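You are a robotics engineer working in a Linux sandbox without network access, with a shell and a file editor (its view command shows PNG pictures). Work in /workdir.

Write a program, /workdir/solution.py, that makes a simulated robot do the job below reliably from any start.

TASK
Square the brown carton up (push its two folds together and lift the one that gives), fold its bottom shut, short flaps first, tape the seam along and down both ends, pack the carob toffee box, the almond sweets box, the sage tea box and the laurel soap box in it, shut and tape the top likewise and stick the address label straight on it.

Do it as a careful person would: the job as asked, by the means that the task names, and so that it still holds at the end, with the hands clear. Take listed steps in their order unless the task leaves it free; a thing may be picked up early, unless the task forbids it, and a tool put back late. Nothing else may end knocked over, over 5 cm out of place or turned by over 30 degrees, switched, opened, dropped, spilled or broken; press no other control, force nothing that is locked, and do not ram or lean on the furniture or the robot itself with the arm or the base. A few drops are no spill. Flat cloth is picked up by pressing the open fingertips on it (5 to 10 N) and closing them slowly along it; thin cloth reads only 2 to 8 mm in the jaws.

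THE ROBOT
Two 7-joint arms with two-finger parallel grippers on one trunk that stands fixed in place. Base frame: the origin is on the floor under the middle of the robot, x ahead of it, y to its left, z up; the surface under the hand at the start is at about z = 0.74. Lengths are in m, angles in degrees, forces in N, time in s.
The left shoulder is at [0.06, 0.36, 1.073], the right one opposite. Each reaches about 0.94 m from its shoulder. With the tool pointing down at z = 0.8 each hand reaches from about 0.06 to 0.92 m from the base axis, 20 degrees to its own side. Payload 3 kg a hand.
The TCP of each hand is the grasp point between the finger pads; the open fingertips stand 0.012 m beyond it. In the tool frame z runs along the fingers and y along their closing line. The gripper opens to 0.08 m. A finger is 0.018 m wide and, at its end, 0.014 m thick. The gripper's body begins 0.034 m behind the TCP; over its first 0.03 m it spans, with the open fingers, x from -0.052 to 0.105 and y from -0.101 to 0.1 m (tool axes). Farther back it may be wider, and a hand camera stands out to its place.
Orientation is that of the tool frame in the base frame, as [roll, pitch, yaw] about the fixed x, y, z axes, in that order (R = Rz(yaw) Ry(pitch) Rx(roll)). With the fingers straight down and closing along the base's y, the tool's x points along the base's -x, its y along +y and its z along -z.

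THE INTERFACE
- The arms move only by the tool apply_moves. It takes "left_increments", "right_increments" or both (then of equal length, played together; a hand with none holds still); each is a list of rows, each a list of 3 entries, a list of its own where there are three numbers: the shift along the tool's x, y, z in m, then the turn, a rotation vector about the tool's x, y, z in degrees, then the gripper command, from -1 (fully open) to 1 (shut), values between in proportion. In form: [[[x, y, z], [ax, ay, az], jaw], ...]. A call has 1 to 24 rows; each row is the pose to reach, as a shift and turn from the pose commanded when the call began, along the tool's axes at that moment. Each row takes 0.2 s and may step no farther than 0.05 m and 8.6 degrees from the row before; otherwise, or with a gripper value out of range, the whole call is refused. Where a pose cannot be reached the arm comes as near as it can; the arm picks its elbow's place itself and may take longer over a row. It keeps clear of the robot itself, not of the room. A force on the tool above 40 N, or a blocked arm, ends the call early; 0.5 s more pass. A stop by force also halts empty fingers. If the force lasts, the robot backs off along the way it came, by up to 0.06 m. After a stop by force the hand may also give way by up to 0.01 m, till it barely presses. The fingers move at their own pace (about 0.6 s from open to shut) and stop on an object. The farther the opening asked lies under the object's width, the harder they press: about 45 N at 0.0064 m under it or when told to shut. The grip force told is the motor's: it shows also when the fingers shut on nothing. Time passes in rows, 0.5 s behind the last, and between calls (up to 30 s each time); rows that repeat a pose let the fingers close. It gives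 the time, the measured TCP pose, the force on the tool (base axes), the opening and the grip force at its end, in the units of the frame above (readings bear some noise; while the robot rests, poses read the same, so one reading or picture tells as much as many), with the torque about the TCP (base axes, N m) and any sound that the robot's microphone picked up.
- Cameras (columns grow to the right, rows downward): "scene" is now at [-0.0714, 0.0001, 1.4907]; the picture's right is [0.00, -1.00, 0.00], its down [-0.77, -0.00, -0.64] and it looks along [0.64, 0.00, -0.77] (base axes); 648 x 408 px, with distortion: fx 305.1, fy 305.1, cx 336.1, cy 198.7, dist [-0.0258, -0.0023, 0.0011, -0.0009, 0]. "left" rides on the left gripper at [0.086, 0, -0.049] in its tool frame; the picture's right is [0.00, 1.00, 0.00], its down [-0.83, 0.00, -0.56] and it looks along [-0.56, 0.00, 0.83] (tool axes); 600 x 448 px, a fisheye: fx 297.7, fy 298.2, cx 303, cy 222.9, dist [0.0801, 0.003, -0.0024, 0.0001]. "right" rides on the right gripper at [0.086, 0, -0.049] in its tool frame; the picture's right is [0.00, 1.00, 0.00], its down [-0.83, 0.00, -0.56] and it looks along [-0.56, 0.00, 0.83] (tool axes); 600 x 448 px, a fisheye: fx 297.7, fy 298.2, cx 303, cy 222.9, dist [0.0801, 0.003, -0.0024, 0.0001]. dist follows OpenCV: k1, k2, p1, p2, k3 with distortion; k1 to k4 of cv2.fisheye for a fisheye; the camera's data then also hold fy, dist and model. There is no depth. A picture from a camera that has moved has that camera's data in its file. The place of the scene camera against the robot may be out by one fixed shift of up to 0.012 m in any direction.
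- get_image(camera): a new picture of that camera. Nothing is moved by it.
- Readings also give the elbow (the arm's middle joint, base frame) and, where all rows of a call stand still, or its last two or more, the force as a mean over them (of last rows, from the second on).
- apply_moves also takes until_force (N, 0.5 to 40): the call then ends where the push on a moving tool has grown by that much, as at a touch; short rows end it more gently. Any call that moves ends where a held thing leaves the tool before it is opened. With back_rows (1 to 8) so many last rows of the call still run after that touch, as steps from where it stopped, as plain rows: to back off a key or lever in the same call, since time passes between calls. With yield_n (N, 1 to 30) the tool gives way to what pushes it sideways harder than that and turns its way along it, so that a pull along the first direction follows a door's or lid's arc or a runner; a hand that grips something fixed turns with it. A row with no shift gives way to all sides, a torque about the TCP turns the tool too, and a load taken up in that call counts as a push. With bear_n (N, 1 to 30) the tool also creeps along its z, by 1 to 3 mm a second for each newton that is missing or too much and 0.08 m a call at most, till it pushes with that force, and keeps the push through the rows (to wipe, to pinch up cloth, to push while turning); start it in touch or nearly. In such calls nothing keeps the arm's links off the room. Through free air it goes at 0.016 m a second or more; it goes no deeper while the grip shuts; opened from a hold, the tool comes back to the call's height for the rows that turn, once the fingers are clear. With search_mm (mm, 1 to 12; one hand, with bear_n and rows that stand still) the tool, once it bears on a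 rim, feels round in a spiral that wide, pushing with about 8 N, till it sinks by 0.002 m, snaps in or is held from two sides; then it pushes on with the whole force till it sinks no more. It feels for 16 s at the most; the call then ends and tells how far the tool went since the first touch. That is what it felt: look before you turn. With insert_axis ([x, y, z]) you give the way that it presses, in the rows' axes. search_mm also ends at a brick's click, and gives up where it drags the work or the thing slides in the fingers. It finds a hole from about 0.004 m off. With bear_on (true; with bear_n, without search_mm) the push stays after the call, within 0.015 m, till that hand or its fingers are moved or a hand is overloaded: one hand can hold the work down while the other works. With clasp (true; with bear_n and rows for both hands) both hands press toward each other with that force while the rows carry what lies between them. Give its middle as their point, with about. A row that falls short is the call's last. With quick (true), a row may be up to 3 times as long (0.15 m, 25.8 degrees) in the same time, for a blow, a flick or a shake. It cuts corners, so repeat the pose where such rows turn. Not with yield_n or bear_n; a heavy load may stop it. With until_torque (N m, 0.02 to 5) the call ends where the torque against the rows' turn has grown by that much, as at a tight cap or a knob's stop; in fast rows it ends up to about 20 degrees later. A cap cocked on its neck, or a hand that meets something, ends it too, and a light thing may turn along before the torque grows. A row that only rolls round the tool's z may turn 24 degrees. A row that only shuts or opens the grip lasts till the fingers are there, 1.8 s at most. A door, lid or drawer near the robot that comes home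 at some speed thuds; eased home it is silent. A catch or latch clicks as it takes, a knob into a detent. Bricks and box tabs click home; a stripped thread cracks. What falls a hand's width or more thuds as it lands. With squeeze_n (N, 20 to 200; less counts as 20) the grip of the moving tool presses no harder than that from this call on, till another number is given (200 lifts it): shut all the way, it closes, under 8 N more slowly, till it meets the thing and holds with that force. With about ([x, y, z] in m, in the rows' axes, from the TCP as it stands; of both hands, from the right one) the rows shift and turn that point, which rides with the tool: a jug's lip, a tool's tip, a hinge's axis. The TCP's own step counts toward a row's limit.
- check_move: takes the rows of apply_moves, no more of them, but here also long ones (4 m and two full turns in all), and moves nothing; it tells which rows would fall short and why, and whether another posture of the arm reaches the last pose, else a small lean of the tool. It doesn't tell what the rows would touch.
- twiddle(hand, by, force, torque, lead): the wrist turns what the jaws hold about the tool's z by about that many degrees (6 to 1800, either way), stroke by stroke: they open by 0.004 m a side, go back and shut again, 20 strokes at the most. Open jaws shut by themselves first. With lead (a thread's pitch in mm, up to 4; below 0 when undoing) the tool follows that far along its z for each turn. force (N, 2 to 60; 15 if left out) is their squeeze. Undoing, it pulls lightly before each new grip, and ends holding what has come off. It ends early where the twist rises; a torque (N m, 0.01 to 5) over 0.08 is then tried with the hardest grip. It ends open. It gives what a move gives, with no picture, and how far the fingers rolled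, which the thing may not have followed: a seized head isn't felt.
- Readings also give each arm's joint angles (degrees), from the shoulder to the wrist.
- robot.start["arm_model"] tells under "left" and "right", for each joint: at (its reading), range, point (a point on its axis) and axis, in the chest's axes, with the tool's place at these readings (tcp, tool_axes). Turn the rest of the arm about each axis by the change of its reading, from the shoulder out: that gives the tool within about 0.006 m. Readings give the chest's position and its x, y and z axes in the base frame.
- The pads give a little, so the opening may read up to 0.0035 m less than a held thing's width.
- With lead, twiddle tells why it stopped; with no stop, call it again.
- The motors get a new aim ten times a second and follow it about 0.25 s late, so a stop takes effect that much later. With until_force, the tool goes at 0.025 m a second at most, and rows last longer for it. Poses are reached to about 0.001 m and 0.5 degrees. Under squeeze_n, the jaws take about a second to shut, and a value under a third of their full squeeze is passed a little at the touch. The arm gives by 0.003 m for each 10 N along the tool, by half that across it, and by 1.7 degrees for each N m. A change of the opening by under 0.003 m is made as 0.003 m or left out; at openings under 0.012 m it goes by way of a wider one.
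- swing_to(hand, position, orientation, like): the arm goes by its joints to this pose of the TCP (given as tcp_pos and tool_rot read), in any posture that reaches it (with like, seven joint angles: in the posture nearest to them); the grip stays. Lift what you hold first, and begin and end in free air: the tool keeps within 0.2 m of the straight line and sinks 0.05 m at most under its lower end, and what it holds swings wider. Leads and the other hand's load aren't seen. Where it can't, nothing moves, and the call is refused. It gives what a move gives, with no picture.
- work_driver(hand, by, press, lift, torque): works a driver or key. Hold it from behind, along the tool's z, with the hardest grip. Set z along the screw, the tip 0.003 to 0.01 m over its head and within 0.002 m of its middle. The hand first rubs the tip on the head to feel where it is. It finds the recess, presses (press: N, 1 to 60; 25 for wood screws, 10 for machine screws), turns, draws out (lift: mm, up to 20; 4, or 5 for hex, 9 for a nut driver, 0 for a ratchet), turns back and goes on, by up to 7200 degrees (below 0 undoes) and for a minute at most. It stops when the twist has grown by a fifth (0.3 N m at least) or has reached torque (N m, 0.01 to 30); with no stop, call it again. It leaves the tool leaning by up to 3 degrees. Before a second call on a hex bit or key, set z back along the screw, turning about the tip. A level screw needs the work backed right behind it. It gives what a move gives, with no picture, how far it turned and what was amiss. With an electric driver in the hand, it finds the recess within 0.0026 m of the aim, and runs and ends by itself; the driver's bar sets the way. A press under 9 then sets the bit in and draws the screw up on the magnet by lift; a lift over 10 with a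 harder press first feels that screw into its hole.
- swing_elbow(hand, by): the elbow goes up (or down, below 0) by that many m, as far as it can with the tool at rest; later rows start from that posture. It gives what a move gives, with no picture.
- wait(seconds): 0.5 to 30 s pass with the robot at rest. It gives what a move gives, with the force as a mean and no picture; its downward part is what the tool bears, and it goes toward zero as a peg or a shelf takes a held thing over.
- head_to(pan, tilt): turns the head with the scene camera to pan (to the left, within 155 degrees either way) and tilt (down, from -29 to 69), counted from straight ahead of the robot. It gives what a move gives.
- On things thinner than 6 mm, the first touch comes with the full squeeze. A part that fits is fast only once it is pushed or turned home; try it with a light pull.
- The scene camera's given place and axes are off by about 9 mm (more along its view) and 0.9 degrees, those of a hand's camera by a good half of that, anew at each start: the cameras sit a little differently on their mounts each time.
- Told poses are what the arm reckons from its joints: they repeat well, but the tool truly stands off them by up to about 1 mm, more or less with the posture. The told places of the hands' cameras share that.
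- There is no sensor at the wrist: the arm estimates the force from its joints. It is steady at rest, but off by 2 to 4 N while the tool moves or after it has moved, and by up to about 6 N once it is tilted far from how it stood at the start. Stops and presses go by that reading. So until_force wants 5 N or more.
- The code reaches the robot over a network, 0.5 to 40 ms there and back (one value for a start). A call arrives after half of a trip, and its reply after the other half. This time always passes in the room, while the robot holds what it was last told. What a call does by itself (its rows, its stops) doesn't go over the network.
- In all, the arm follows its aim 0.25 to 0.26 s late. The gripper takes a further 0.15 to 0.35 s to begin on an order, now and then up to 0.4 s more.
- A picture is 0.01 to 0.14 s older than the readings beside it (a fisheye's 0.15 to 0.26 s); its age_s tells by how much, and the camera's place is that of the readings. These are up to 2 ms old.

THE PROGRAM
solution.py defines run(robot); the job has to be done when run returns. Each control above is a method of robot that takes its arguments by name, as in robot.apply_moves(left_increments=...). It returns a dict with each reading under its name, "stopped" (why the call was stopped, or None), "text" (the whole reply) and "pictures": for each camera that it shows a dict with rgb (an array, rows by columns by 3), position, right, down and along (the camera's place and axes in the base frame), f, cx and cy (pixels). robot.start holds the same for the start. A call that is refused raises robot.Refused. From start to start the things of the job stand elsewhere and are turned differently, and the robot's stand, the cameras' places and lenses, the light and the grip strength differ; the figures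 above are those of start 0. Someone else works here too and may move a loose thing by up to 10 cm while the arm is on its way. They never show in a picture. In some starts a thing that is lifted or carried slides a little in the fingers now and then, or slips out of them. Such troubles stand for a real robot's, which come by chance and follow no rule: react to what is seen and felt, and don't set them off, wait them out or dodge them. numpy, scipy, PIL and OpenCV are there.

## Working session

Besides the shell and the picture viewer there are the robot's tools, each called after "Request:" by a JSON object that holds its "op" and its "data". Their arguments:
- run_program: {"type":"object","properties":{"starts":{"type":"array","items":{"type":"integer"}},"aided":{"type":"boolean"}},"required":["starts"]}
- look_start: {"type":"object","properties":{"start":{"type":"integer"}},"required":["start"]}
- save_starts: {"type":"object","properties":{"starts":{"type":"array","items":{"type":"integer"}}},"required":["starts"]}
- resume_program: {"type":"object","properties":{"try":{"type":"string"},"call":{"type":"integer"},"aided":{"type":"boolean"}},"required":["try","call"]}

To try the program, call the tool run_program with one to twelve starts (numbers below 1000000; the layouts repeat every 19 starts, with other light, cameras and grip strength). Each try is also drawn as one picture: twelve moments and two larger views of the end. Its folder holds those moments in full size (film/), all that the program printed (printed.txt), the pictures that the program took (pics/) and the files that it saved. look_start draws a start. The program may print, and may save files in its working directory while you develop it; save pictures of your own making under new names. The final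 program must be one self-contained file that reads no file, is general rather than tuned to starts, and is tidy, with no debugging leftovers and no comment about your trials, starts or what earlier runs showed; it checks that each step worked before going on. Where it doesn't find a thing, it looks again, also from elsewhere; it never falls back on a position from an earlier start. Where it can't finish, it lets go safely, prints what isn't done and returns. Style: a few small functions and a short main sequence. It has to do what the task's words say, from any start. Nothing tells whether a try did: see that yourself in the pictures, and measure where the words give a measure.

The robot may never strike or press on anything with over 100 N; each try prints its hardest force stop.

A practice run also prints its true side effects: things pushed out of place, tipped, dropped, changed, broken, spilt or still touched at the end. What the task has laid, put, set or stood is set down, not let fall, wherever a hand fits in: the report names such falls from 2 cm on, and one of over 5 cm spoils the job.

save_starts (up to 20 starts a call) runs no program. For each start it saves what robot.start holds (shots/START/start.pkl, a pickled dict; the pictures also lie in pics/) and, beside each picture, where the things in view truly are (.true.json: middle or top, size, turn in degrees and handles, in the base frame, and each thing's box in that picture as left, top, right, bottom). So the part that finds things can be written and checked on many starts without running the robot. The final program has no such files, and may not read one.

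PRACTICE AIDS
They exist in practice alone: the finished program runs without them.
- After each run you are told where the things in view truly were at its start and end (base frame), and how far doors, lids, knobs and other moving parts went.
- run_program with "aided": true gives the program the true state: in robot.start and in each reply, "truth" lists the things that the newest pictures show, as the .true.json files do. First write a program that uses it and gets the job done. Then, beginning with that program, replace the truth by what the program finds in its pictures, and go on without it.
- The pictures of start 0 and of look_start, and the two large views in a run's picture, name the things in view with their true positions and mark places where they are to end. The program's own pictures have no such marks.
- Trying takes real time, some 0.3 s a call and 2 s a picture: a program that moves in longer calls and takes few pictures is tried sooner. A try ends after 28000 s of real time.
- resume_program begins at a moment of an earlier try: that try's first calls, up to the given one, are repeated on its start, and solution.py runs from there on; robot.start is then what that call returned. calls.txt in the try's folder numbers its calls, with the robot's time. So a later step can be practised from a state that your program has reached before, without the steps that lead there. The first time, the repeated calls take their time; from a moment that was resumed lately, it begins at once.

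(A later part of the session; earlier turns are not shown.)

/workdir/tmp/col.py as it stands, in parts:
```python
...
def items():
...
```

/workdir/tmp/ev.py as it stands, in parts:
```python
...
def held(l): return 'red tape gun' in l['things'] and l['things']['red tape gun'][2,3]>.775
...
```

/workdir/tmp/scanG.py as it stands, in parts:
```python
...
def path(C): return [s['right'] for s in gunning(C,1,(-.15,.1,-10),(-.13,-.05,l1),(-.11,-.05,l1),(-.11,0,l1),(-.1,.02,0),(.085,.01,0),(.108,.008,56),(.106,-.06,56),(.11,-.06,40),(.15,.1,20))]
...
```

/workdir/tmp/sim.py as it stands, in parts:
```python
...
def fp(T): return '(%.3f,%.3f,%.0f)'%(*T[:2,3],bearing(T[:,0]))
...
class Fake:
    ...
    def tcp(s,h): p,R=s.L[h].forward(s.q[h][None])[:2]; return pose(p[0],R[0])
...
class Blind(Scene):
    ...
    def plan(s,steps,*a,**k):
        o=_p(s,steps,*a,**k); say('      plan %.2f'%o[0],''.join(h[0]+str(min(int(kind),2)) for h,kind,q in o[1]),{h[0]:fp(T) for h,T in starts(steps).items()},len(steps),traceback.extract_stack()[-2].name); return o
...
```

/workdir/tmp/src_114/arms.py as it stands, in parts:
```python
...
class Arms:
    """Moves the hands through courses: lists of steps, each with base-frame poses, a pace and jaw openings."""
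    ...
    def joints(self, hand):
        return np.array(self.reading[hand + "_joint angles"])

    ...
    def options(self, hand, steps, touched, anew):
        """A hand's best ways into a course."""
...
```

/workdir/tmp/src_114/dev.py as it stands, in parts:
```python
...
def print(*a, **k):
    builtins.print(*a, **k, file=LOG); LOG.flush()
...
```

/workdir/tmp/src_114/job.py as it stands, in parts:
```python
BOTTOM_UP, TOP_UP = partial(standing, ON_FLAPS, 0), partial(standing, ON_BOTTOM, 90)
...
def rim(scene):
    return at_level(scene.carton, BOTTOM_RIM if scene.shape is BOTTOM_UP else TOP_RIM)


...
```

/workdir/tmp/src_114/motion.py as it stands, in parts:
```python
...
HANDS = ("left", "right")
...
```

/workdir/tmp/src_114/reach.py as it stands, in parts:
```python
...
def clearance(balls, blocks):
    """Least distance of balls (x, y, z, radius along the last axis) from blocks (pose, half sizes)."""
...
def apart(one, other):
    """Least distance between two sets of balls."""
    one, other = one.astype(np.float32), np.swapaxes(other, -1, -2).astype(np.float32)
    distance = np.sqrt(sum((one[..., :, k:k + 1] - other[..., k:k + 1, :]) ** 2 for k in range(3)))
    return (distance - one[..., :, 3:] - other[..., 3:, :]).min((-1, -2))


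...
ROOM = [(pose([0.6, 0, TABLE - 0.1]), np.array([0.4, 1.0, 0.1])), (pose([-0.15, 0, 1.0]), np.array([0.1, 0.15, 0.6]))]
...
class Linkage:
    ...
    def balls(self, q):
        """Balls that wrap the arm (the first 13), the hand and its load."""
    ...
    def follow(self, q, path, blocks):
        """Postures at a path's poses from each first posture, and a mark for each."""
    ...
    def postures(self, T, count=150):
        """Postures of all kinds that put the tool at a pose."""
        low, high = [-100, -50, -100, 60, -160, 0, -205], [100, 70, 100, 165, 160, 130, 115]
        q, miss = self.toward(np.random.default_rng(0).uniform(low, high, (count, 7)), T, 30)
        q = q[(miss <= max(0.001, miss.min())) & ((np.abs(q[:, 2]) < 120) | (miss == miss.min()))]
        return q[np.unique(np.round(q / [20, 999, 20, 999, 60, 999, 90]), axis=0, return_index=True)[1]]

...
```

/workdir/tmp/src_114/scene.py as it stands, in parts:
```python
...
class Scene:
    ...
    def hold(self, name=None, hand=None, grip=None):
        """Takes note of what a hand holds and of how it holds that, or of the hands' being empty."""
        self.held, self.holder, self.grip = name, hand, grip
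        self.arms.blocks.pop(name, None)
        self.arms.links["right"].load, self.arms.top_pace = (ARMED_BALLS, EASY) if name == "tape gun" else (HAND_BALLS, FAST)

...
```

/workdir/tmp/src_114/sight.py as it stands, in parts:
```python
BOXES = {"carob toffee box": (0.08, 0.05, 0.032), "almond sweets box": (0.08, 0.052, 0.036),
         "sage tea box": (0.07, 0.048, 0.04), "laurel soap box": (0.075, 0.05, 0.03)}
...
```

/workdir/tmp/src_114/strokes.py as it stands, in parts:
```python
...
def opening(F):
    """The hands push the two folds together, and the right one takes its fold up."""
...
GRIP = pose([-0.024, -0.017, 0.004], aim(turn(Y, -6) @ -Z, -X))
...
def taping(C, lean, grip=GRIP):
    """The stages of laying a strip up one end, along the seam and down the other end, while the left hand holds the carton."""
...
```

```bash
cd /workdir && cat tmp/sim.py; cat tmp/ed.py; cat mkfinal.sh
```

```text
# kinematic test bench: python3 tmp/sim.py mode first last [verbose]   mode: b = boxes only, f = full job; seeds <19 are the real layouts
import sys,pickle,builtins,traceback,os
SRC=os.environ.get('SRC','/workdir/src')
for _p in 'motion reach arms strokes camera sight layout scene job'.split(): exec(compile(open(f'{SRC}/{_p}.py').read(),_p+'.py','exec'))
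np.set_printoptions(precision=3,suppress=True,linewidth=180)
LAY=pickle.load(open('/workdir/tmp/lay19.pkl','rb')); VERB=len(sys.argv)>4
def fp(T): return '(%.3f,%.3f,%.0f)'%(*T[:2,3],bearing(T[:,0]))
def say(*a):
    if VERB: builtins.print(*a,flush=True)
def rect_gap(A,B):
    """gap between the lowest blocks of two things"""
    pts=np.array([[x,y,0,0] for x in np.linspace(-1,1,7) for y in np.linspace(-1,1,7)])
    def one(a,b): return min(float(clearance(np.column_stack([placed(at_level(p,0),pts[:,:3]*h),pts[:,3]]),[(at_level(q,0),g) for q,g in b])) for p,h in a)
    return min(one(A,B),one(B,A))
def corner(table):
    t=table[:,0]; return np.array([t[:,0].max()-.76,t[:,1].max(),0])
def flat_block(F): return [block_around(F,lying(*F[:2,3],bearing(F[:,0]),2))]
def make(seed):
    rng=np.random.default_rng(seed); s=LAY[seed%19]; W=dict(places={k:v.copy() for k,v in s['places'].items()},table=s['table'].copy(),carton=s['carton'].copy(),first=s['first'])
    if seed<38: return W,rng
    sh=np.array([rng.uniform(.2,.35),rng.uniform(.35,.55),0])-corner(s['table']); sh=np.clip(sh,-.05,.05)
    W['table']=(W['table']+sh[:2]).astype(np.float32)
    while True:
        j=lambda T,d,a: shifted(T,sh+np.r_[rng.uniform(-d,d,2),0])@level(0,0,0,rng.uniform(-a,a))
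        P={k:j(v,.025,10) for k,v in s['places'].items() if k not in BOXES}
        mid=s['carton']@pose(.075*X); C=j(mid,.03,25 if rng.random()<.7 else 180)@pose(-.075*X)
        bl={k:blocks_of(k,v) for k,v in P.items()}; bl['carton']=flat_block(C); ks=list(bl)
        if all(rect_gap(bl[a],bl[b])>.012 for i,a in enumerate(ks) for b in ks[:i]) and inside(W['table'],placed(C,.075*X))>.13: break
    c=corner(W['table'])
    for name in BOXES:
        for _ in range(2000):
            B=level(c[0]+rng.uniform(.08,.36),c[1]-rng.uniform(.17,.48),TABLE+BOXES[name][2],rng.uniform(-180,180)); b=blocks_of(name,B)
            if all(rect_gap(b,o)>(.025 if k in BOXES else .015) for k,o in bl.items()) and all(gap(B,P[k])[0]>.095 for k in BOXES if k in P): break
        P[name]=B; bl[name]=b
    W['places']=P; W['carton']=C
    return W,rng
class Fake:
    class Refused(Exception): pass
    def __init__(s,W,rng,slip,moves):
        s.W,s.rng,s.start=W,rng,W['first']; s.L={h:Linkage(s.start,h) for h in HANDS}; s.q={h:s.L[h].zero.copy() for h in HANDS}
        s.cmd={h:s.tcp(h) for h in HANDS}; s.w={h:.08 for h in HANDS}; s.held={}; s.t=0; s.n=0; s.notes=[]; s.slip=slip; s.moves=moves; s.packed=set(); s.scene=None; s.doom=None; s.grip=rng.uniform(15,30)
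    def note(s,x):
        say('   !',x)
        if x not in s.notes: s.notes.append(x)
    def tcp(s,h): p,R=s.L[h].forward(s.q[h][None])[:2]; return pose(p[0],R[0])
    def reading(s,stopped=None):
        s.n+=1; o=dict(stopped=stopped,t=s.t,heard='rip')
        for h in HANDS:
            T=s.tcp(h); o.update({h+'_tcp_pos':T[:3,3].tolist(),h+'_tool_rot':Rotation.from_matrix(T[:3,:3]).as_euler('xyz',degrees=True).tolist(),h+'_force':[0,0,0],h+'_torque':[0,0,0],h+'_gripper_width':s.w[h],h+'_gripper_force':s.grip,h+'_joint angles':s.q[h].tolist()})
        return o
    def wait(s,seconds): s.t+=seconds+.5; return s.reading()
    def obstacles(s,name): 
        bl=[b for k,v in s.W['places'].items() if k!=name and k not in s.packed and k not in [x[0] for x in s.held.values()] for b in blocks_of(k,v)[:(1 if k=='label' else 9)]]
        C=s.W['carton']; return bl+([] if s.scene.shape is lying and False else [(hovering(C,.04),np.array([LONG,WIDE,.04]))] if s.scene.shape is not lying else flat_block(C))
    def land(s,name,B,fall):
        P=s.W['places']; C=s.W['carton']
        if name=='tape gun': P[name]=at_level(level(*B[:3,3],bearing(B[:,0])),GUN_HEIGHT); return
        if s.scene.shape is TOP_UP and (np.abs(placed(np.linalg.inv(C),B[:3,3])[:2])<[LONG,WIDE]).all(): s.packed.add(name); P[name]=level(*B[:3,3],bearing(B[:,0])); return
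        if inside(s.W['table'],B[:3,3])<.005: s.note('FLOOR'); raise SystemError('floor')
        B=level(*B[:2,3],TABLE+BOXES[name][2],bearing(B[:,0]))
        if fall:
            for k in range(400):
                N=shifted(B,np.r_[s.rng.normal(0,.003+.0004*k,2),0])@level(0,0,0,s.rng.normal(0,5+k/4))
                if rect_gap(blocks_of(name,N),s.obstacles(name))>.001 and inside(s.W['table'],N[:3,3])>.03: B=N; break
        P[name]=B
    def meddle(s,name):
        P=s.W['places']
        for k in range(200):
            a=s.rng.uniform(0,360); N=shifted(P[name],s.rng.uniform(.04,.1)*turn(Z,a)[:,0])@level(0,0,0,s.rng.uniform(-20,20))
            if rect_gap(blocks_of(name,N),s.obstacles(name))>.008 and inside(s.W['table'],N[:3,3])>.05: say('   someone moves',name,fp(P[name]),fp(N)); P[name]=N; return
    def sense(s,h):
        L=s.L[h]; b=L.balls(s.q[h]); P=s.W['places']
        for k in ('label','leaflet','tape gun'):
            if k in P and not (k=='tape gun' and s.scene.step in ('tape','return_gun','stow_gun') and h=='right') and not (k=='label' and s.scene.step=='stick_label'):
                c=float(clearance(b,blocks_of(k,P[k])))
                if c<-.004: s.note('HIT %s %s in %s'%(h,k,s.scene.step))
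        for k in BOXES:
            if k not in s.packed and k not in [x[0] for x in s.held.values()] and clearance(b[:-2],blocks_of(k,P[k]))<-.004: s.note('HIT %s %s in %s'%(h,k[:5],s.scene.step))
        if apart(b,s.L[other_hand(h)].balls(s.q[other_hand(h)]))<-.025: s.note('HIT arms in '+s.scene.step)
        T=s.tcp(h); wr=np.hypot(*(T[:3,3]-.2*T[:3,2]-L.points[1])[:2])
        if wr<.33 and T[2,3]<.93 and T[2,2]<-.7 and s.scene.busy: s.note('near %s %.2f'%(h,wr) if not any(x.startswith('near') for x in s.notes) else s.notes[0])
        if h in s.held and s.held[h][0] in BOXES and inside(s.W['table'],T[:3,3])<.02: s.note('over edge')
    def jaws(s,h,want):
        T=s.tcp(h); P=s.W['places']
        if h in s.held:
            name,G=s.held[h]
            if want>s.w[h]: del s.held[h]; s.land(name,T@G,(T@G)[2,3]>.84); s.w[h]=want
            return
        if want<s.w[h]:
            for name in (*BOXES,'tape gun'):
                if name in s.packed: continue
                wd=BOXES[name][1] if name in BOXES else .022; c=P[name] if name in BOXES else P[name]@GRIP
                if want<wd<s.w[h] and np.linalg.norm((c[:3,3]-T[:3,3])*[1,1,2])<.02:
                    s.held[h]=(name,np.linalg.inv(T)@P[name]); s.w[h]=wd; s.doom=s.t+s.rng.uniform(1,9) if name in BOXES and s.rng.random()<s.slip else None; return
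        s.w[h]=want
    def shove(s,h,before):
        T=s.tcp(h); tip=placed(T,TIP*Z); P=s.W['places']
        if h in s.held or s.w[h]>.025: return
        for name in BOXES:
            if name in s.packed or tip[2]>P[name][2,3]: continue
            u=placed(np.linalg.inv(P[name]),tip)[:2]; pen=np.array(BOXES[name][:2])/2+.011-np.abs(u)
            if (pen>0).all():
                if placed(before,TIP*Z)[2]>P[name][2,3]: s.note('LAND on '+name[:5])
                k=pen.argmin(); P[name]=P[name]@pose(-np.sign(u[k])*pen[k]*np.eye(3)[k])@level(0,0,0,s.rng.normal(0,1.5))
                if rect_gap(blocks_of(name,P[name]),blocks_of('label',P['label'])[:1])<-.004: s.note('box pushed into feeder')
    def apply_moves(s,left_increments=None,right_increments=None,**k):
        rows={h:r for h,r in zip(HANDS,(left_increments,right_increments)) if r}; base=dict(s.cmd); s.t+=.5
        for i in range(len(next(iter(rows.values())))):
            s.t+=.2
            for h,r in rows.items():
                T=base[h]@pose(r[i][0],Rotation.from_rotvec(r[i][1],degrees=True).as_matrix()); before=s.tcp(h); s.cmd[h]=T
                s.q[h]=s.L[h].toward(s.q[h][None],T,5)[0][0]; s.jaws(h,(1-r[i][2])*.04); s.shove(h,before); s.sense(h)
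                if h in s.held and s.doom and s.t>s.doom and T[2,3]>.8:
                    name,G=s.held.pop(h); s.land(name,s.tcp(h)@G,True); s.doom=None; s.w[h]=0; say('   slip',name,fp(s.W['places'][name])); s.cmd={h:s.tcp(h) for h in HANDS}; return s.reading('slip')
        if any(not close(s.tcp(h),s.cmd[h],.018,6) for h in rows): s.cmd={h:s.tcp(h) for h in HANDS}
        return s.reading()
    def swing_to(s,hand,position,orientation,like):
        T=pose(position,Rotation.from_euler('xyz',orientation,degrees=True).as_matrix()); q,miss=s.L[hand].toward(np.array(like,float)[None],T,30)
        if miss[0]>.003: raise s.Refused()
        q0=s.q[hand]
        for f in np.linspace(0,1,9)[1:]:
            s.q[hand]=q0+f*(q[0]-q0)
            if hand in s.held and s.held[hand][0] in BOXES and inside(s.W['table'],s.tcp(hand)[:3,3])<.02: s.note('swing over edge')
        s.t+=3; s.cmd[hand]=T; return s.reading()
class Blind(Scene):
    step=''; busy=False
    def view(s,camera,gaze=None): return None
    def seek(s,name,finder,*v): return s.carton
    def find(s,name,*views):
        R=s.arms.robot
        if views and name in BOXES and R.moves and name not in R.packed and R.rng.random()<.4: R.moves-=1; R.meddle(name)
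        s.note(name,shifted(R.W['places'][name],np.r_[R.rng.normal(0,.001,2),0]))
    def survey(s):
        W=s.arms.robot.W; s.arms.ready(HOME); s.table=W['table']
        for n in W['places']: s.find(n)
        s.expect(W['carton'],(lying,[2]))
    def calibrate(s): pass
    def look(s):
        R=s.arms.robot; s.expect(s.carton,s.states[0]); R.W['carton']=s.carton
        for n in set(BOXES)&set(s.arms.blocks):
            if not close(R.W['places'][n],s.places[n],.025,360): s.note(n,R.W['places'][n])
    def look_at_grip(s): pass
handle_distances=lambda v:np.zeros(2)
def _lay(s): s.play(*taping(s.C,s.lean,s.grip))
Strip.lay=_lay
def _wrap(name,show):
    old=globals()[name]
    def new(*a,**k):
        sc=a[0]; was=getattr(sc,'busy',None)
        if isinstance(sc,Scene): sc.busy=True; say('  >',name,*show(*a)); COUNT[name]=COUNT.get(name,0)+1
        try: return old(*a,**k)
        finally:
            if isinstance(sc,Scene): sc.busy=was
    globals()[name]=new
COUNT={}
for _n in ('nudge_box','take_box'): _wrap(_n,lambda sc,name,*a:(name,fp(sc.places[name]),*[x if isinstance(x,tuple) else fp(x) for x in a[:1]]))
def print(*a):
    say('  TROUBLE',*a,*['%s:%d'%(f.name,f.lineno) for f in traceback.extract_tb(sys.exc_info()[2])][-4:]); TR.append(str(a[0])[:44].replace('a move was stopped ',''))
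if os.environ.get('DEEP'):
    _p,_w,_e=Arms.plan,Arms.withdraw,Arms.enter
    def plan(s,steps,*a,**k):
        o=_p(s,steps,*a,**k); say('      plan %.2f'%o[0],''.join(h[0]+str(min(int(kind),2)) for h,kind,q in o[1]),{h[0]:fp(T) for h,T in starts(steps).items()},len(steps),traceback.extract_stack()[-2].name); return o
    def wd(s,*a): _w(s,*a); say('      withdraw',*[fp(s.aimed[h])+str(s.joints(h).round().astype(int)) for h in HANDS])
    def en(s,h,T,kind,q):
        o=_e(s,h,T,kind,q); say('      enter',h,kind,o,q.round().astype(int),s.joints(h).round().astype(int)); return o
    Arms.plan,Arms.withdraw,Arms.enter=plan,wd,en
def jump(scene):
    scene.arms.withdraw(); scene.expect(scene.bench,(TOP_UP,SPLAYED)); scene.arms.robot.W['carton']=scene.carton
def trial(seed,mode):
    global TR,LAST_SCENE
    TR=[]; COUNT.clear(); W,rng=make(seed); R=Fake(W,rng,0 if seed<19 else rng.choice([0,.2,.4]),0 if seed<19 else rng.choice([0,1,2])); R.scene=type('S',(),dict(step='',shape=lying,busy=False))
    arms=Arms(R); arms.keep_in_touch=lambda:None; LAST_SCENE=scene=R.scene=Blind(arms); t0=time.process_time(); res='ok'
    steps=[look_around,choose_places,lay_out,ready_boxes]+([jump,pack,recentre] if mode=='b' else [square_up,splay,fold_short_flaps,fold_long_flaps,tape,return_gun,turn_over,splay,pack,recentre,fold_short_flaps,fold_long_flaps,tape,stow_gun,stick_label])
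    say({k:fp(v) for k,v in W['places'].items()},fp(W['carton']),corner(W['table']))
    try:
        for st in steps:
            scene.step=st.__name__; say('STEP',scene.step,'' if scene.bench is None else fp(scene.bench)); insist(st,scene)
        if len(R.packed)<4: res='NOT PACKED'
    except (GivenUp,SystemError) as e: res='FAIL '+scene.step
    except Exception as e: res='CRASH '+traceback.format_exc()[-400:]
    tr={x:TR.count(x) for x in TR}
    builtins.print(seed,res,'t%.0f cpu%.0f'%(R.t,time.process_time()-t0),'n%d'%COUNT.get('nudge_box',0),'k%d'%COUNT.get('take_box',0),tr or '',R.notes or '',flush=True)
if __name__=='__main__':
    for seed in (range(int(sys.argv[2]),int(sys.argv[3])+1) if ',' not in sys.argv[2] else [int(x) for x in sys.argv[2].split(',') if x]): trial(seed,sys.argv[1])
def sub(f,a,b):
    f='/workdir/src/'+f+'.py'; s=open(f).read(); assert a in s,(f,a); open(f,'w').write(s.replace(a,b))
def between(f,a,b,new):
    f='/workdir/src/'+f+'.py'; s=open(f).read(); i=s.index(a); j=s.index(b,i) if b else len(s); open(f,'w').write(s[:i]+new+s[j:])
#!/bin/bash
cd /workdir; cat src/{motion,reach,arms,strokes,camera,sight,layout,scene,job,main}.py > solution.py
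python3 -m py_compile solution.py && python3 -m pyflakes solution.py | head; wc solution.py
```

```bash
cd /workdir && cat > tmp/why.py <<'EOF'
# why.py run state call : planner's marks for the taping course at a logged moment
import sys; ARGS=sys.argv[1:]; sys.argv=sys.argv[:1]
src=open('/workdir/tmp/sim.py').read().split("if __name__=='__main__'")[0]; exec(src)
P=builtins.print
def restore(run,k,call,held=None):
    st=pickle.load(open(f'{run}/state{k:02d}.pkl','rb')); log=pickle.load(open(f'{run}/log.pkl','rb'))
    o=[l[2] for l in log if l[0]<=call and 'left_joint angles' in l[2]][-1]
    W=dict(places=dict(st['scene']['places']),table=st['scene']['table'],carton=st['scene']['carton'],first=st['first'])
    R=Fake(W,np.random.default_rng(0),0,0); R.scene=type('S',(),dict(step='',shape=lying,busy=False))
    R.q={h:np.array(o[h+'_joint angles'],float) for h in HANDS}; R.cmd={h:R.tcp(h) for h in HANDS}
    arms=Arms(R); arms.keep_in_touch=lambda:None; scene=R.scene=Blind(arms); scene.__dict__.update(st['scene'])
    scene.shape={'lying':lying,'bottom':BOTTOM_UP,'top':TOP_UP,'end':on_end}[st['shape'][0]]; arms.blocks=st['blocks']; scene.states=[(scene.shape,scene.angles)]
    R.packed=set(BOXES)-set(arms.blocks)
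    if held: scene.hold('tape gun','right',None); R.held['right']=('tape gun',np.linalg.inv(GRIP)); R.w['right']=.022; arms.opening['right']=0
    return scene,arms,R
def parts(link,q,blocks):
    b=link.balls(q); arm,hand=b[...,:13,:],b[...,13:,:]
    d={'arm-room':clearance(arm,ROOM)/.04,'hand-col':clearance(hand,[link.column])/.02,'self':apart(arm[...,:5,:],hand)/.03,'lim':(np.minimum(q-link.limits[0],link.limits[1]-q).min(-1)-1)/15}
    for n,bl in blocks.items(): d['arm-'+n]=clearance(arm,bl)/.04; d['hand-'+n]=clearance(hand,bl)/.02
    return ' '.join('%s %.2f@%d'%(n,v.min(),v.argmin()) for n,v in d.items() if v.min()<.5)
def explain(arms,steps,touched):
    P('plan',arms.plan(steps,touched)[0])
    for h in HANDS:
        link=arms.links[h]; given=[s[h] for s in steps if h in s]; path=[given[0]]
        for s in steps: path.append(s.get(h,path[-1]))
        blocks,passed=([b for n,some in arms.blocks.items() if (n in touched)==w for b in some] for w in (False,True))
        ways,tracks,marks,costs=link.options(arms.joints(h),arms.aimed[h],path[1:],blocks,passed,True)
        fol=link.follow(ways[:,-1],path[1:],blocks)[1]
        P(h,arms.joints(h).round(),len(marks))
        for k in sorted(set(np.argsort(-marks)[:3])|set(np.argsort(-fol)[:3]),key=lambda k:-marks[k]):
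            P('  ',k,'%.2f fol %.2f'%(marks[k],fol[k]),tracks[k,0].round(),'| way:',parts(link,ways[k,1:],arms.blocks),'| track:',parts(link,tracks[k],{n:b for n,b in arms.blocks.items() if n not in touched}))
if __name__=='__main__':
  for call in ARGS[2].split(','):
    scene,arms,R=restore(ARGS[0],int(ARGS[1]),int(call),True); P('== call',call,fp(scene.carton),fp(scene.bench))
    explain(arms,sum(taping(rim(scene),scene.lean).values(),[]),['carton'])
EOF
OMP_NUM_THREADS=1 python3 tmp/why.py runs/115_start109 16 554,560,746,783; OMP_NUM_THREADS=1 python3 tmp/why.py runs/115_start109 8 287
```

```text
== call 554 (0.359,-0.073,-111) (0.360,-0.080,-109)
plan -0.13443045318126678
left [ 25.  -8.  38. 147.  -4.  32.  47.] 26
   9 0.20 fol 0.20 [-23.  66.  91. 128. -78.  60.  25.] | way:  | track: lim 0.20@16
   6 0.04 fol 0.04 [-16.  22.  75. 134. -31.  27.  -0.] | way:  | track: lim 0.04@16
   7 0.00 fol 0.00 [-12.  17.  72. 134. -21.  25.  -7.] | way:  | track: lim 0.00@16
right [ 60.   3. -98. 136.  11.  42. -60.] 24
   1 0.79 fol 0.98 [ 76.  58. -73.  86. 105. 153.  48.] | way:  | track: 
   17 0.79 fol 0.98 [ 70.  48. -58.  85.  91. 143.  46.] | way:  | track: 
   4 0.79 fol 0.98 [-108.  -50.  118.   85.   94.  145.   46.] | way:  | track: 
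   7 -1.56 fol 0.98 [-17.  58.  71.  91.  25.  93.  73.] | way: arm-leaflet -1.25@7 hand-leaflet -1.56@4 hand-label -0.86@8 hand-carton -0.99@8 | track: 
   5 -1.62 fol 0.98 [-17.  57.  70.  91.  27.  94.  72.] | way: arm-leaflet -1.22@7 hand-leaflet -1.62@4 hand-label -0.52@8 hand-carton -0.74@8 | track: 
   6 -1.63 fol 0.98 [-15.  53.  65.  91.  31.  96.  69.] | way: arm-leaflet -1.11@7 hand-leaflet -1.63@5 hand-label -0.13@8 hand-carton 0.13@8 | track: 
== call 560 (0.359,-0.073,-111) (0.360,-0.080,-109)
plan -0.9641892152977425
left [ 11. -28. -29. 136.  -8.  61. -32.] 26
   9 0.10 fol 0.20 [-23.  66.  91. 128. -78.  60.  25.] | way: hand-carton 0.10@7 | track: lim 0.20@16
   6 0.04 fol 0.04 [-16.  22.  75. 134. -31.  27.  -0.] | way:  | track: lim 0.04@16
   7 0.00 fol 0.00 [-12.  17.  72. 134. -21.  25.  -7.] | way:  | track: lim 0.00@16
right [  90.   43. -130.  122.   36.   87.  -63.] 24
   17 0.98 fol 0.98 [ 70.  48. -58.  85.  91. 143.  46.] | way:  | track: 
   22 0.98 fol 0.98 [ 72.  51. -63.  85.  95. 146.  46.] | way:  | track: 
   0 0.98 fol 0.98 [ 74.  53. -66.  85.  98. 148.  46.] | way:  | track: 
   6 -2.13 fol 0.98 [-15.  53.  65.  91.  31.  96.  69.] | way: arm-leaflet -1.24@6 hand-leaflet -1.64@5 hand-label -0.40@8 hand-carton -2.13@8 | track: 
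   5 -2.35 fol 0.98 [-17.  57.  70.  91.  27.  94.  72.] | way: arm-leaflet -1.14@7 hand-leaflet -1.63@5 hand-carton -2.35@8 | track: 
   7 -2.38 fol 0.98 [-17.  58.  71.  91.  25.  93.  73.] | way: arm-leaflet -1.13@7 hand-leaflet -1.63@5 hand-label 0.38@8 arm-carton 0.46@8 hand-carton -2.38@7 | track: 
== call 746 (0.359,-0.073,-111) (0.360,-0.080,-109)
plan -1.1091053485870361
left [-34. -20.  13. 112.   0.  88. -97.] 26
   9 0.20 fol 0.20 [-23.  66.  91. 128. -78.  60.  25.] | way:  | track: lim 0.20@16
   6 0.04 fol 0.04 [-16.  22.  75. 134. -31.  27.  -0.] | way:  | track: lim 0.04@16
   7 0.00 fol 0.00 [-12.  17.  72. 134. -21.  25.  -7.] | way:  | track: lim 0.00@16
right [ 49.  49. -94. 132.  62.  67. -93.] 24
   4 0.98 fol 0.98 [-108.  -50.  118.   85.   94.  145.   46.] | way:  | track: 
   21 0.68 fol 0.68 [ 77.  61. -75.  86. 108. 155.  49.] | way:  | track: 
   22 0.53 fol 0.98 [ 72.  51. -63.  85.  95. 146.  46.] | way:  | track: 
   7 -1.60 fol 0.98 [-17.  58.  71.  91.  25.  93.  73.] | way: arm-leaflet -1.32@6 hand-leaflet -1.60@5 hand-label -1.32@8 hand-carton -1.08@8 | track: 
   5 -1.61 fol 0.98 [-17.  57.  70.  91.  27.  94.  72.] | way: arm-leaflet -1.29@6 hand-leaflet -1.61@5 hand-label -1.02@8 hand-carton -0.78@8 | track: 
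   6 -1.62 fol 0.98 [-15.  53.  65.  91.  31.  96.  69.] | way: arm-leaflet -1.16@6 hand-leaflet -1.62@5 hand-label -0.08@8 hand-carton 0.18@8 | track: 
== call 783 (0.359,-0.073,-111) (0.360,-0.080,-109)
plan -1.0866688819309578
left [-35. -20.  14. 112.   0.  88. -97.] 26
   9 0.20 fol 0.20 [-23.  66.  91. 128. -78.  60.  25.] | way:  | track: lim 0.20@16
   6 0.04 fol 0.04 [-16.  22.  75. 134. -31.  27.  -0.] | way:  | track: lim 0.04@16
   7 0.00 fol 0.00 [-12.  17.  72. 134. -21.  25.  -7.] | way:  | track: lim 0.00@16
right [ 49.  48. -94. 132.  60.  66. -92.] 24
   4 0.98 fol 0.98 [-108.  -50.  118.   85.   94.  145.   46.] | way:  | track: 
   21 0.68 fol 0.68 [ 77.  61. -75.  86. 108. 155.  49.] | way:  | track: 
   22 0.62 fol 0.98 [ 72.  51. -63.  85.  95. 146.  46.] | way:  | track: 
   7 -1.57 fol 0.98 [-17.  58.  71.  91.  25.  93.  73.] | way: arm-leaflet -1.25@6 hand-leaflet -1.57@5 hand-label -1.28@8 hand-carton -1.07@8 | track: 
   5 -1.59 fol 0.98 [-17.  57.  70.  91.  27.  94.  72.] | way: arm-leaflet -1.22@6 hand-leaflet -1.59@6 hand-label -0.98@8 hand-carton -0.78@8 | track: 
   6 -1.59 fol 0.98 [-15.  53.  65.  91.  31.  96.  69.] | way: arm-leaflet -1.20@7 hand-leaflet -1.59@6 hand-label -0.10@8 hand-carton 0.18@8 | track: 
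== call 287 (0.361,-0.074,-110) (0.360,-0.080,-109)
plan 2.5279226607035596
left [ 57. -14.   6. 142.  -8.  44.  49.] 22
   7 0.06 fol 0.06 [-16.  -7.  76. 130.  22.  36. -35.] | way:  | track: lim 0.06@16
   6 0.06 fol 0.06 [-39.  11. 100. 131.  -8.  34. -14.] | way:  | track: lim 0.06@16
   2 0.05 fol 0.05 [-60.   4. 121. 131.   5.  34. -23.] | way:  | track: lim 0.05@16
   10 -0.79 fol 0.24 [-28.  44.  96. 127. -54.  51.  16.] | way: hand-carton -0.79@7 | track: lim 0.24@16
right [ 50. -24. -88. 136. -29.  45. -30.] 24
   1 0.99 fol 1.00 [ 48.  32. -24.  82.  75. 131.  56.] | way:  | track: 
   12 0.99 fol 1.00 [ 27.  30.   4.  83.  65. 122.  59.] | way:  | track: 
   13 0.99 fol 1.00 [ 13.  31.  24.  83.  58. 117.  62.] | way:  | track: 
   14 0.99 fol 1.00 [ 41.  30. -14.  82.  71. 128.  57.] | way:  | track: 
   15 0.99 fol 1.00 [ 32.  30.  -2.  82.  67. 124.  59.] | way:  | track: 
```

```bash
cd /workdir && cat > tmp/why2.py <<'EOF'
import sys
A=sys.argv[1:]
exec(open('/workdir/tmp/why.py').read().split("if __name__=='__main__':\n  for")[0])
for call in A[2].split(','):
    scene,arms,R=restore(A[0],int(A[1]),int(call),True); P('== call',call)
    steps=sum(taping(rim(scene),scene.lean).values(),[])
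    left,right=(arms.options(h,steps,['carton'],True) for h in HANDS)
    lw, rw = left["ways"][:, None], right["ways"][None]
    a=[apart(lw[:, :, 1:], rw[:, :, :1]), apart(lw[:, :, -1:], rw[:, :, 1:]),apart(lw[:, :, :1], rw[:, :, 1:]), apart(lw[:, :, 1:], rw[:, :, -1:]),apart(left["tracks"][:, None], right["tracks"][None])]
    P('marks L',left['marks'].round(2)); P('marks R',right['marks'].round(2))
    for i in range(3):
        for j in range(8):
            P(i,j,left['kinds'][i],right['kinds'][j],left['postures'][i].round(),right['postures'][j].round(),'%.2f %.2f'%(left['marks'][i],right['marks'][j]),*['%.3f@%d'%(x[i,j].min(),x[i,j].argmin()) for x in a])
    link=arms.links['left']; path=[steps[0]['left']]
    for s in steps: path.append(s.get('left',path[-1]))
    q=link.postures(path[0]); tr,m=link.follow(q,path[1:],[])
    k=np.argsort(-m)[:3]
    for kk in k: P(m[kk]); P(tr[kk][[0,2,13,14,15,16,17,18,20]].round())
    P([fp(T) for T in path[13:20]])
EOF
OMP_NUM_THREADS=1 python3 tmp/why2.py runs/115_start109 16 554,746
```

```text
== call 554
marks L [ -0.05   0.04   0.    -0.06  -0.05   0.2   -0.01  -0.89  -0.88  -2.63  -2.96  -3.55  -6.15  -7.05 -15.69 -18.01 -23.17 -25.23 -43.95 -45.55 -51.6  -56.9  -58.19 -76.71]
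marks R [   0.72    0.79    0.41    0.54    0.79    0.79    0.79    0.68    0.79   -0.74   -1.1    -1.28   -1.32   -1.48   -1.67   -1.62   -1.56   -1.63   -1.62   -2.99   -2.5   -17.62
 -219.57 -296.09]
0 0 0 18 [ 27.   3.  34. 139.   3.  23.  -9.] [ 53.  31. -31.  81.  80. 133.  59.] -0.05 0.72 0.199@8 -0.008@13 0.037@13 -0.008@13 -0.008@0
0 1 0 1 [ 27.   3.  34. 139.   3.  23.  -9.] [ 75.  49. -73.  81. 108. 153.  61.] -0.05 0.79 0.199@8 -0.082@13 -0.049@13 -0.082@12 -0.082@0
0 2 0 0 [ 27.   3.  34. 139.   3.  23.  -9.] [ 77.  40. -71.  99.  55. 135.  11.] -0.05 0.41 0.199@8 -0.047@13 -0.006@13 -0.047@13 -0.047@0
0 3 0 19 [ 27.   3.  34. 139.   3.  23.  -9.] [ 51.  30. -29.  81.  79. 132.  60.] -0.05 0.54 0.199@8 -0.005@13 0.040@13 -0.005@13 -0.005@0
0 4 0 16 [ 27.   3.  34. 139.   3.  23.  -9.] [ 67.  38. -54.  81.  92. 142.  59.] -0.05 0.79 0.199@8 -0.044@13 -0.003@13 -0.044@13 -0.044@0
0 5 0 17 [ 27.   3.  34. 139.   3.  23.  -9.] [ 69.  40. -58.  81.  95. 144.  59.] -0.05 0.79 0.199@8 -0.053@13 -0.013@13 -0.053@13 -0.053@0
0 6 0 22 [ 27.   3.  34. 139.   3.  23.  -9.] [ 71.  43. -63.  81.  99. 147.  59.] -0.05 0.79 0.199@8 -0.062@13 -0.025@13 -0.062@13 -0.062@0
0 7 0 21 [ 27.   3.  34. 139.   3.  23.  -9.] [ 76.  51. -75.  82. 112. 154.  62.] -0.05 0.68 0.199@8 -0.086@13 -0.054@13 -0.087@12 -0.086@0
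1 0 6 18 [-45.  25. 112. 122. -24.  51.  -3.] [ 53.  31. -31.  81.  80. 133.  59.] 0.04 0.72 0.169@7 -0.008@13 0.037@13 -0.070@7 -0.017@12
1 1 6 1 [-45.  25. 112. 122. -24.  51.  -3.] [ 75.  49. -73.  81. 108. 153.  61.] 0.04 0.79 0.169@7 -0.082@13 -0.049@13 -0.099@6 -0.082@0
1 2 6 0 [-45.  25. 112. 122. -24.  51.  -3.] [ 77.  40. -71.  99.  55. 135.  11.] 0.04 0.41 0.169@7 -0.047@13 -0.006@13 -0.096@7 -0.047@0
1 3 6 19 [-45.  25. 112. 122. -24.  51.  -3.] [ 51.  30. -29.  81.  79. 132.  60.] 0.04 0.54 0.169@7 -0.005@13 0.040@13 -0.067@7 -0.017@12
1 4 6 16 [-45.  25. 112. 122. -24.  51.  -3.] [ 67.  38. -54.  81.  92. 142.  59.] 0.04 0.79 0.169@7 -0.044@13 -0.003@13 -0.096@7 -0.044@0
1 5 6 17 [-45.  25. 112. 122. -24.  51.  -3.] [ 69.  40. -58.  81.  95. 144.  59.] 0.04 0.79 0.169@7 -0.053@13 -0.013@13 -0.097@8 -0.053@0
1 6 6 22 [-45.  25. 112. 122. -24.  51.  -3.] [ 71.  43. -63.  81.  99. 147.  59.] 0.04 0.79 0.169@7 -0.062@13 -0.025@13 -0.101@8 -0.062@0
1 7 6 21 [-45.  25. 112. 122. -24.  51.  -3.] [ 76.  51. -75.  82. 112. 154.  62.] 0.04 0.68 0.169@7 -0.086@13 -0.054@13 -0.105@6 -0.086@0
2 0 7 18 [-50.  20. 116. 123. -17.  50.  -8.] [ 53.  31. -31.  81.  80. 133.  59.] 0.00 0.72 0.172@7 -0.008@13 0.037@13 -0.069@7 -0.009@12
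2 1 7 1 [-50.  20. 116. 123. -17.  50.  -8.] [ 75.  49. -73.  81. 108. 153.  61.] 0.00 0.79 0.172@7 -0.082@13 -0.049@13 -0.100@6 -0.082@0
2 2 7 0 [-50.  20. 116. 123. -17.  50.  -8.] [ 77.  40. -71.  99.  55. 135.  11.] 0.00 0.41 0.172@7 -0.047@13 -0.006@13 -0.096@8 -0.047@0
2 3 7 19 [-50.  20. 116. 123. -17.  50.  -8.] [ 51.  30. -29.  81.  79. 132.  60.] 0.00 0.54 0.172@7 -0.005@13 0.040@13 -0.066@7 -0.009@12
2 4 7 16 [-50.  20. 116. 123. -17.  50.  -8.] [ 67.  38. -54.  81.  92. 142.  59.] 0.00 0.79 0.172@7 -0.044@13 -0.003@13 -0.095@7 -0.044@0
2 5 7 17 [-50.  20. 116. 123. -17.  50.  -8.] [ 69.  40. -58.  81.  95. 144.  59.] 0.00 0.79 0.172@7 -0.053@13 -0.013@13 -0.102@8 -0.053@0
2 6 7 22 [-50.  20. 116. 123. -17.  50.  -8.] [ 71.  43. -63.  81.  99. 147.  59.] 0.00 0.79 0.172@7 -0.062@13 -0.025@13 -0.108@8 -0.062@0
2 7 7 21 [-50.  20. 116. 123. -17.  50.  -8.] [ 76.  51. -75.  82. 112. 154.  62.] 0.00 0.68 0.172@7 -0.086@13 -0.054@13 -0.105@6 -0.086@0
0.19694393646904965
[[-23.  66.  91. 128. -78.  60.  25.]
 [-17.  71.  75. 127. -93.  51.  30.]
 [-18.  70.  78. 127. -90.  53.  29.]
 [-23.  63.  90. 152. -93.  55.  53.]
 [-23.  63.  90. 152. -93.  55.  53.]
 [-59.  67.  97. 170. -90.  54.  35.]
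 [-47.  68.  87. 148. -87.  53.  21.]
 [-42.  69.  82. 140. -88.  52.  17.]
 [-39.  71.  77. 139. -93.  50.  18.]]
0.0382058223720757
[[-16.  22.  75. 134. -31.  27.  -0.]
 [ 12.  32.  42. 130. -51.  14.  14.]
 [  7.  30.  48. 132. -47.  16.  10.]
 [-31.   8. 101. 159. -36.   6.  23.]
 [-31.   8. 101. 159. -36.   6.  23.]
 [-74.  32. 117. 172. -66.  19.  25.]
 [-43.  26.  82. 152. -51.  17.   3.]
 [-28.  30.  66. 144. -52.  17.   1.]
 [-18.  31.  54. 142. -59.  13.   6.]]
0.0034652764506252725
[[-12.  17.  72. 134. -21.  25.  -7.]
 [ 17.  30.  37. 132. -43.  11.   9.]
 [ 12.  27.  43. 133. -39.  14.   5.]
 [-36.   6. 107. 159. -29.   5.  18.]
 [-36.   6. 107. 159. -29.   5.  18.]
 [-77.  30. 121. 173. -62.  17.  23.]
 [-42.  23.  83. 153. -45.  14.  -1.]
 [-25.  27.  64. 144. -46.  15.  -4.]
 [-14.  29.  51. 143. -53.  10.   1.]]
['(0.333,-0.137,99)', '(0.333,-0.137,99)', '(0.150,-0.066,99)', '(0.150,-0.066,99)', '(0.197,0.055,99)', '(0.337,0.001,99)', '(0.384,-0.017,99)']
== call 746
marks L [ -0.06   0.04   0.    -0.06  -0.05  -0.01   0.2   -0.47  -0.89  -0.88  -2.63  -2.96  -3.55  -6.15 -15.69 -18.01 -23.17 -25.23 -43.95 -45.55 -51.6  -56.9  -58.19 -76.71]
marks R [   0.41    0.53    0.68    0.98    0.31    0.11   -1.19   -1.37   -1.46   -1.52   -1.61   -1.58   -1.65   -1.62   -1.58   -1.62   -1.61   -1.6    -2.99   -3.36  -14.31  -17.62
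 -219.57 -296.09]
0 0 0 0 [-11. -28.  57. 143.  42.  50. -62.] [ 81.  59. -87.  97.  65. 149.   1.] -0.06 0.41 0.055@13 -0.076@13 0.279@13 -0.076@13 -0.096@6
0 1 0 22 [-11. -28.  57. 143.  42.  50. -62.] [ 71.  43. -63.  81.  99. 147.  59.] -0.06 0.53 0.055@13 -0.062@13 0.224@10 -0.062@13 -0.073@6
0 2 0 21 [-11. -28.  57. 143.  42.  50. -62.] [ 76.  51. -75.  82. 112. 154.  62.] -0.06 0.68 0.055@13 -0.098@13 0.224@10 -0.098@13 -0.127@13
0 3 0 4 [-11. -28.  57. 143.  42.  50. -62.] [-109.  -43.  118.   81.   98.  146.   59.] -0.06 0.98 0.055@13 -0.060@13 0.224@10 -0.060@13 -0.070@5
0 4 0 17 [-11. -28.  57. 143.  42.  50. -62.] [ 69.  40. -58.  81.  95. 144.  59.] -0.06 0.31 0.055@13 -0.053@13 0.224@10 -0.053@13 -0.059@5
0 5 0 16 [-11. -28.  57. 143.  42.  50. -62.] [ 67.  38. -54.  81.  92. 142.  59.] -0.06 0.11 0.055@13 -0.044@13 0.224@10 -0.044@13 -0.046@5
0 6 0 18 [-11. -28.  57. 143.  42.  50. -62.] [ 53.  31. -31.  81.  80. 133.  59.] -0.06 -1.19 0.055@13 -0.008@13 0.224@10 -0.027@9 -0.008@0
0 7 0 19 [-11. -28.  57. 143.  42.  50. -62.] [ 51.  30. -29.  81.  79. 132.  60.] -0.06 -1.37 0.055@13 -0.005@13 0.224@10 -0.027@9 -0.005@0
1 0 6 0 [-45.  25. 112. 122. -24.  51.  -3.] [ 81.  59. -87.  97.  65. 149.   1.] 0.04 0.41 0.025@10 -0.076@13 0.279@13 -0.094@9 -0.076@0
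1 1 6 22 [-45.  25. 112. 122. -24.  51.  -3.] [ 71.  43. -63.  81.  99. 147.  59.] 0.04 0.53 0.025@10 -0.062@13 0.224@10 -0.089@9 -0.062@0
1 2 6 21 [-45.  25. 112. 122. -24.  51.  -3.] [ 76.  51. -75.  82. 112. 154.  62.] 0.04 0.68 0.025@10 -0.086@13 0.224@10 -0.092@12 -0.086@0
1 3 6 4 [-45.  25. 112. 122. -24.  51.  -3.] [-109.  -43.  118.   81.   98.  146.   59.] 0.04 0.98 0.025@10 -0.060@13 0.224@10 -0.088@9 -0.060@0
1 4 6 17 [-45.  25. 112. 122. -24.  51.  -3.] [ 69.  40. -58.  81.  95. 144.  59.] 0.04 0.31 0.025@10 -0.053@13 0.224@10 -0.083@9 -0.053@0
1 5 6 16 [-45.  25. 112. 122. -24.  51.  -3.] [ 67.  38. -54.  81.  92. 142.  59.] 0.04 0.11 0.025@10 -0.044@13 0.224@10 -0.084@10 -0.044@0
1 6 6 18 [-45.  25. 112. 122. -24.  51.  -3.] [ 53.  31. -31.  81.  80. 133.  59.] 0.04 -1.19 0.025@10 -0.008@13 0.224@10 -0.067@10 -0.017@12
1 7 6 19 [-45.  25. 112. 122. -24.  51.  -3.] [ 51.  30. -29.  81.  79. 132.  60.] 0.04 -1.37 0.025@10 -0.005@13 0.224@10 -0.065@10 -0.017@12
2 0 7 0 [-50.  20. 116. 123. -17.  50.  -8.] [ 81.  59. -87.  97.  65. 149.   1.] 0.00 0.41 0.025@10 -0.076@13 0.279@13 -0.089@9 -0.076@0
2 1 7 22 [-50.  20. 116. 123. -17.  50.  -8.] [ 71.  43. -63.  81.  99. 147.  59.] 0.00 0.53 0.025@10 -0.062@13 0.224@10 -0.086@9 -0.062@0
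2 2 7 21 [-50.  20. 116. 123. -17.  50.  -8.] [ 76.  51. -75.  82. 112. 154.  62.] 0.00 0.68 0.025@10 -0.086@13 0.224@10 -0.092@12 -0.086@0
2 3 7 4 [-50.  20. 116. 123. -17.  50.  -8.] [-109.  -43.  118.   81.   98.  146.   59.] 0.00 0.98 0.025@10 -0.060@13 0.224@10 -0.085@9 -0.060@0
2 4 7 17 [-50.  20. 116. 123. -17.  50.  -8.] [ 69.  40. -58.  81.  95. 144.  59.] 0.00 0.31 0.025@10 -0.053@13 0.224@10 -0.083@10 -0.053@0
2 5 7 16 [-50.  20. 116. 123. -17.  50.  -8.] [ 67.  38. -54.  81.  92. 142.  59.] 0.00 0.11 0.025@10 -0.044@13 0.224@10 -0.084@10 -0.044@0
2 6 7 18 [-50.  20. 116. 123. -17.  50.  -8.] [ 53.  31. -31.  81.  80. 133.  59.] 0.00 -1.19 0.025@10 -0.008@13 0.224@10 -0.067@10 -0.009@12
2 7 7 19 [-50.  20. 116. 123. -17.  50.  -8.] [ 51.  30. -29.  81.  79. 132.  60.] 0.00 -1.37 0.025@10 -0.005@13 0.224@10 -0.065@10 -0.009@12
0.19694393646904965
[[-23.  66.  91. 128. -78.  60.  25.]
 [-17.  71.  75. 127. -93.  51.  30.]
 [-18.  70.  78. 127. -90.  53.  29.]
 [-23.  63.  90. 152. -93.  55.  53.]
 [-23.  63.  90. 152. -93.  55.  53.]
 [-59.  67.  97. 170. -90.  54.  35.]
 [-47.  68.  87. 148. -87.  53.  21.]
 [-42.  69.  82. 140. -88.  52.  17.]
 [-39.  71.  77. 139. -93.  50.  18.]]
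0.0382058223720757
[[-16.  22.  75. 134. -31.  27.  -0.]
 [ 12.  32.  42. 130. -51.  14.  14.]
 [  7.  30.  48. 132. -47.  16.  10.]
 [-31.   8. 101. 159. -36.   6.  23.]
 [-31.   8. 101. 159. -36.   6.  23.]
 [-74.  32. 117. 172. -66.  19.  25.]
 [-43.  26.  82. 152. -51.  17.   3.]
 [-28.  30.  66. 144. -52.  17.   1.]
 [-18.  31.  54. 142. -59.  13.   6.]]
0.0034652764506252725
[[-12.  17.  72. 134. -21.  25.  -7.]
 [ 17.  30.  37. 132. -43.  11.   9.]
 [ 12.  27.  43. 133. -39.  14.   5.]
 [-36.   6. 107. 159. -29.   5.  18.]
 [-36.   6. 107. 159. -29.   5.  18.]
 [-77.  30. 121. 173. -62.  17.  23.]
 [-42.  23.  83. 153. -45.  14.  -1.]
 [-25.  27.  64. 144. -46.  15.  -4.]
 [-14.  29.  51. 143. -53.  10.   1.]]
['(0.333,-0.137,99)', '(0.333,-0.137,99)', '(0.150,-0.066,99)', '(0.150,-0.066,99)', '(0.197,0.055,99)', '(0.337,0.001,99)', '(0.384,-0.017,99)']
```

```bash
cd /workdir && head -5 runs/114_start109/calls.txt; python3 - <<'EOF'
import re
L=open('/workdir/runs/114_start109/calls.txt').read().split('\n')
out=[]
for l in L:
    if not l.strip(): continue
    out.append(l)
print(len(out)); print('\n'.join(out[300:310]))
EOF
ls runs/114_start109/pics | wc -l; ls runs/114_start109/pics | grep png | tr '\n' ' ' | cut -c1-4000; ls runs/114_start109/film
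```

```text
1 1.1 s wait
2 3.6 s apply_moves
3 5.3 s apply_moves
4 6.4 s wait
5 7.5 s head_to
716
301 511.2 s wait
302 511.2 s get_image
303 511.4 s get_image
304 511.5 s get_image
305 514.1 s apply_moves
306 515.8 s apply_moves
307 518.8 s apply_moves
308 519.9 s apply_moves
309 520.6 s apply_moves
310 521.4 s apply_moves
314
000_left.png 000_right.png 000_scene.png 008_scene.png 009_scene.png 012_left.png 016_left.png 019_left.png 023_left.png 027_left.png 035_right.png 038_right.png 042_right.png 045_right.png 049_right.png 057_scene.png 071_right.png 089_right.png 099_left.png 117_left.png 123_left.png 140_left.png 147_left.png 148_right.png 149_scene.png 157_left.png 158_right.png 159_scene.png 167_right.png 174_right.png 181_left.png 182_right.png 183_scene.png 193_left.png 194_right.png 195_scene.png 202_left.png 203_right.png 204_scene.png 214_left.png 215_right.png 216_scene.png 222_left.png 223_right.png 224_scene.png 235_left.png 236_right.png 237_scene.png 243_left.png 244_right.png 245_scene.png 253_left.png 254_right.png 255_scene.png 261_left.png 262_right.png 263_scene.png 267_left.png 268_right.png 269_scene.png 275_left.png 276_right.png 277_scene.png 282_left.png 283_right.png 284_scene.png 288_left.png 289_right.png 290_scene.png 296_left.png 297_right.png 298_scene.png 302_left.png 303_right.png 304_scene.png 312_left.png 313_right.png 314_scene.png 317_right.png 323_right.png 326_right.png 333_right.png 334_left.png 335_scene.png 396_left.png 397_scene.png 398_scene.png 408_right.png 414_left.png 415_right.png 416_scene.png 425_left.png 426_right.png 427_scene.png 433_left.png 434_right.png 435_scene.png 445_left.png 446_right.png 447_scene.png 455_left.png 456_right.png 457_scene.png 461_left.png 462_right.png 463_scene.png 468_left.png 477_left.png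 478_right.png 479_scene.png 491_right.png 503_left.png 504_right.png 505_scene.png 514_right.png 523_left.png 524_right.png 525_scene.png 538_right.png 550_left.png 551_right.png 552_scene.png 564_left.png 565_right.png 566_scene.png 572_left.png 573_right.png 574_scene.png 578_left.png 579_right.png 580_scene.png 588_left.png 589_right.png 590_scene.png 593_right.png 599_right.png 602_right.png 610_right.png 611_left.png 612_scene.png 672_left.png 673_scene.png 674_scene.png 684_right.png 689_left.png 703_right.png 704_left.png 705_right.png 706_scene.png 723_right.png 724_left.png 725_right.png 726_scene.png 746_left.png 747_right.png 748_scene.png 749_right.png 
00_0s.png
01_63s.png
02_172s.png
03_358s.png
04_459s.png
05_591s.png
06_672s.png
07_801s.png
08_885s.png
09_1024s.png
10_1087s.png
11_1162s.png
```

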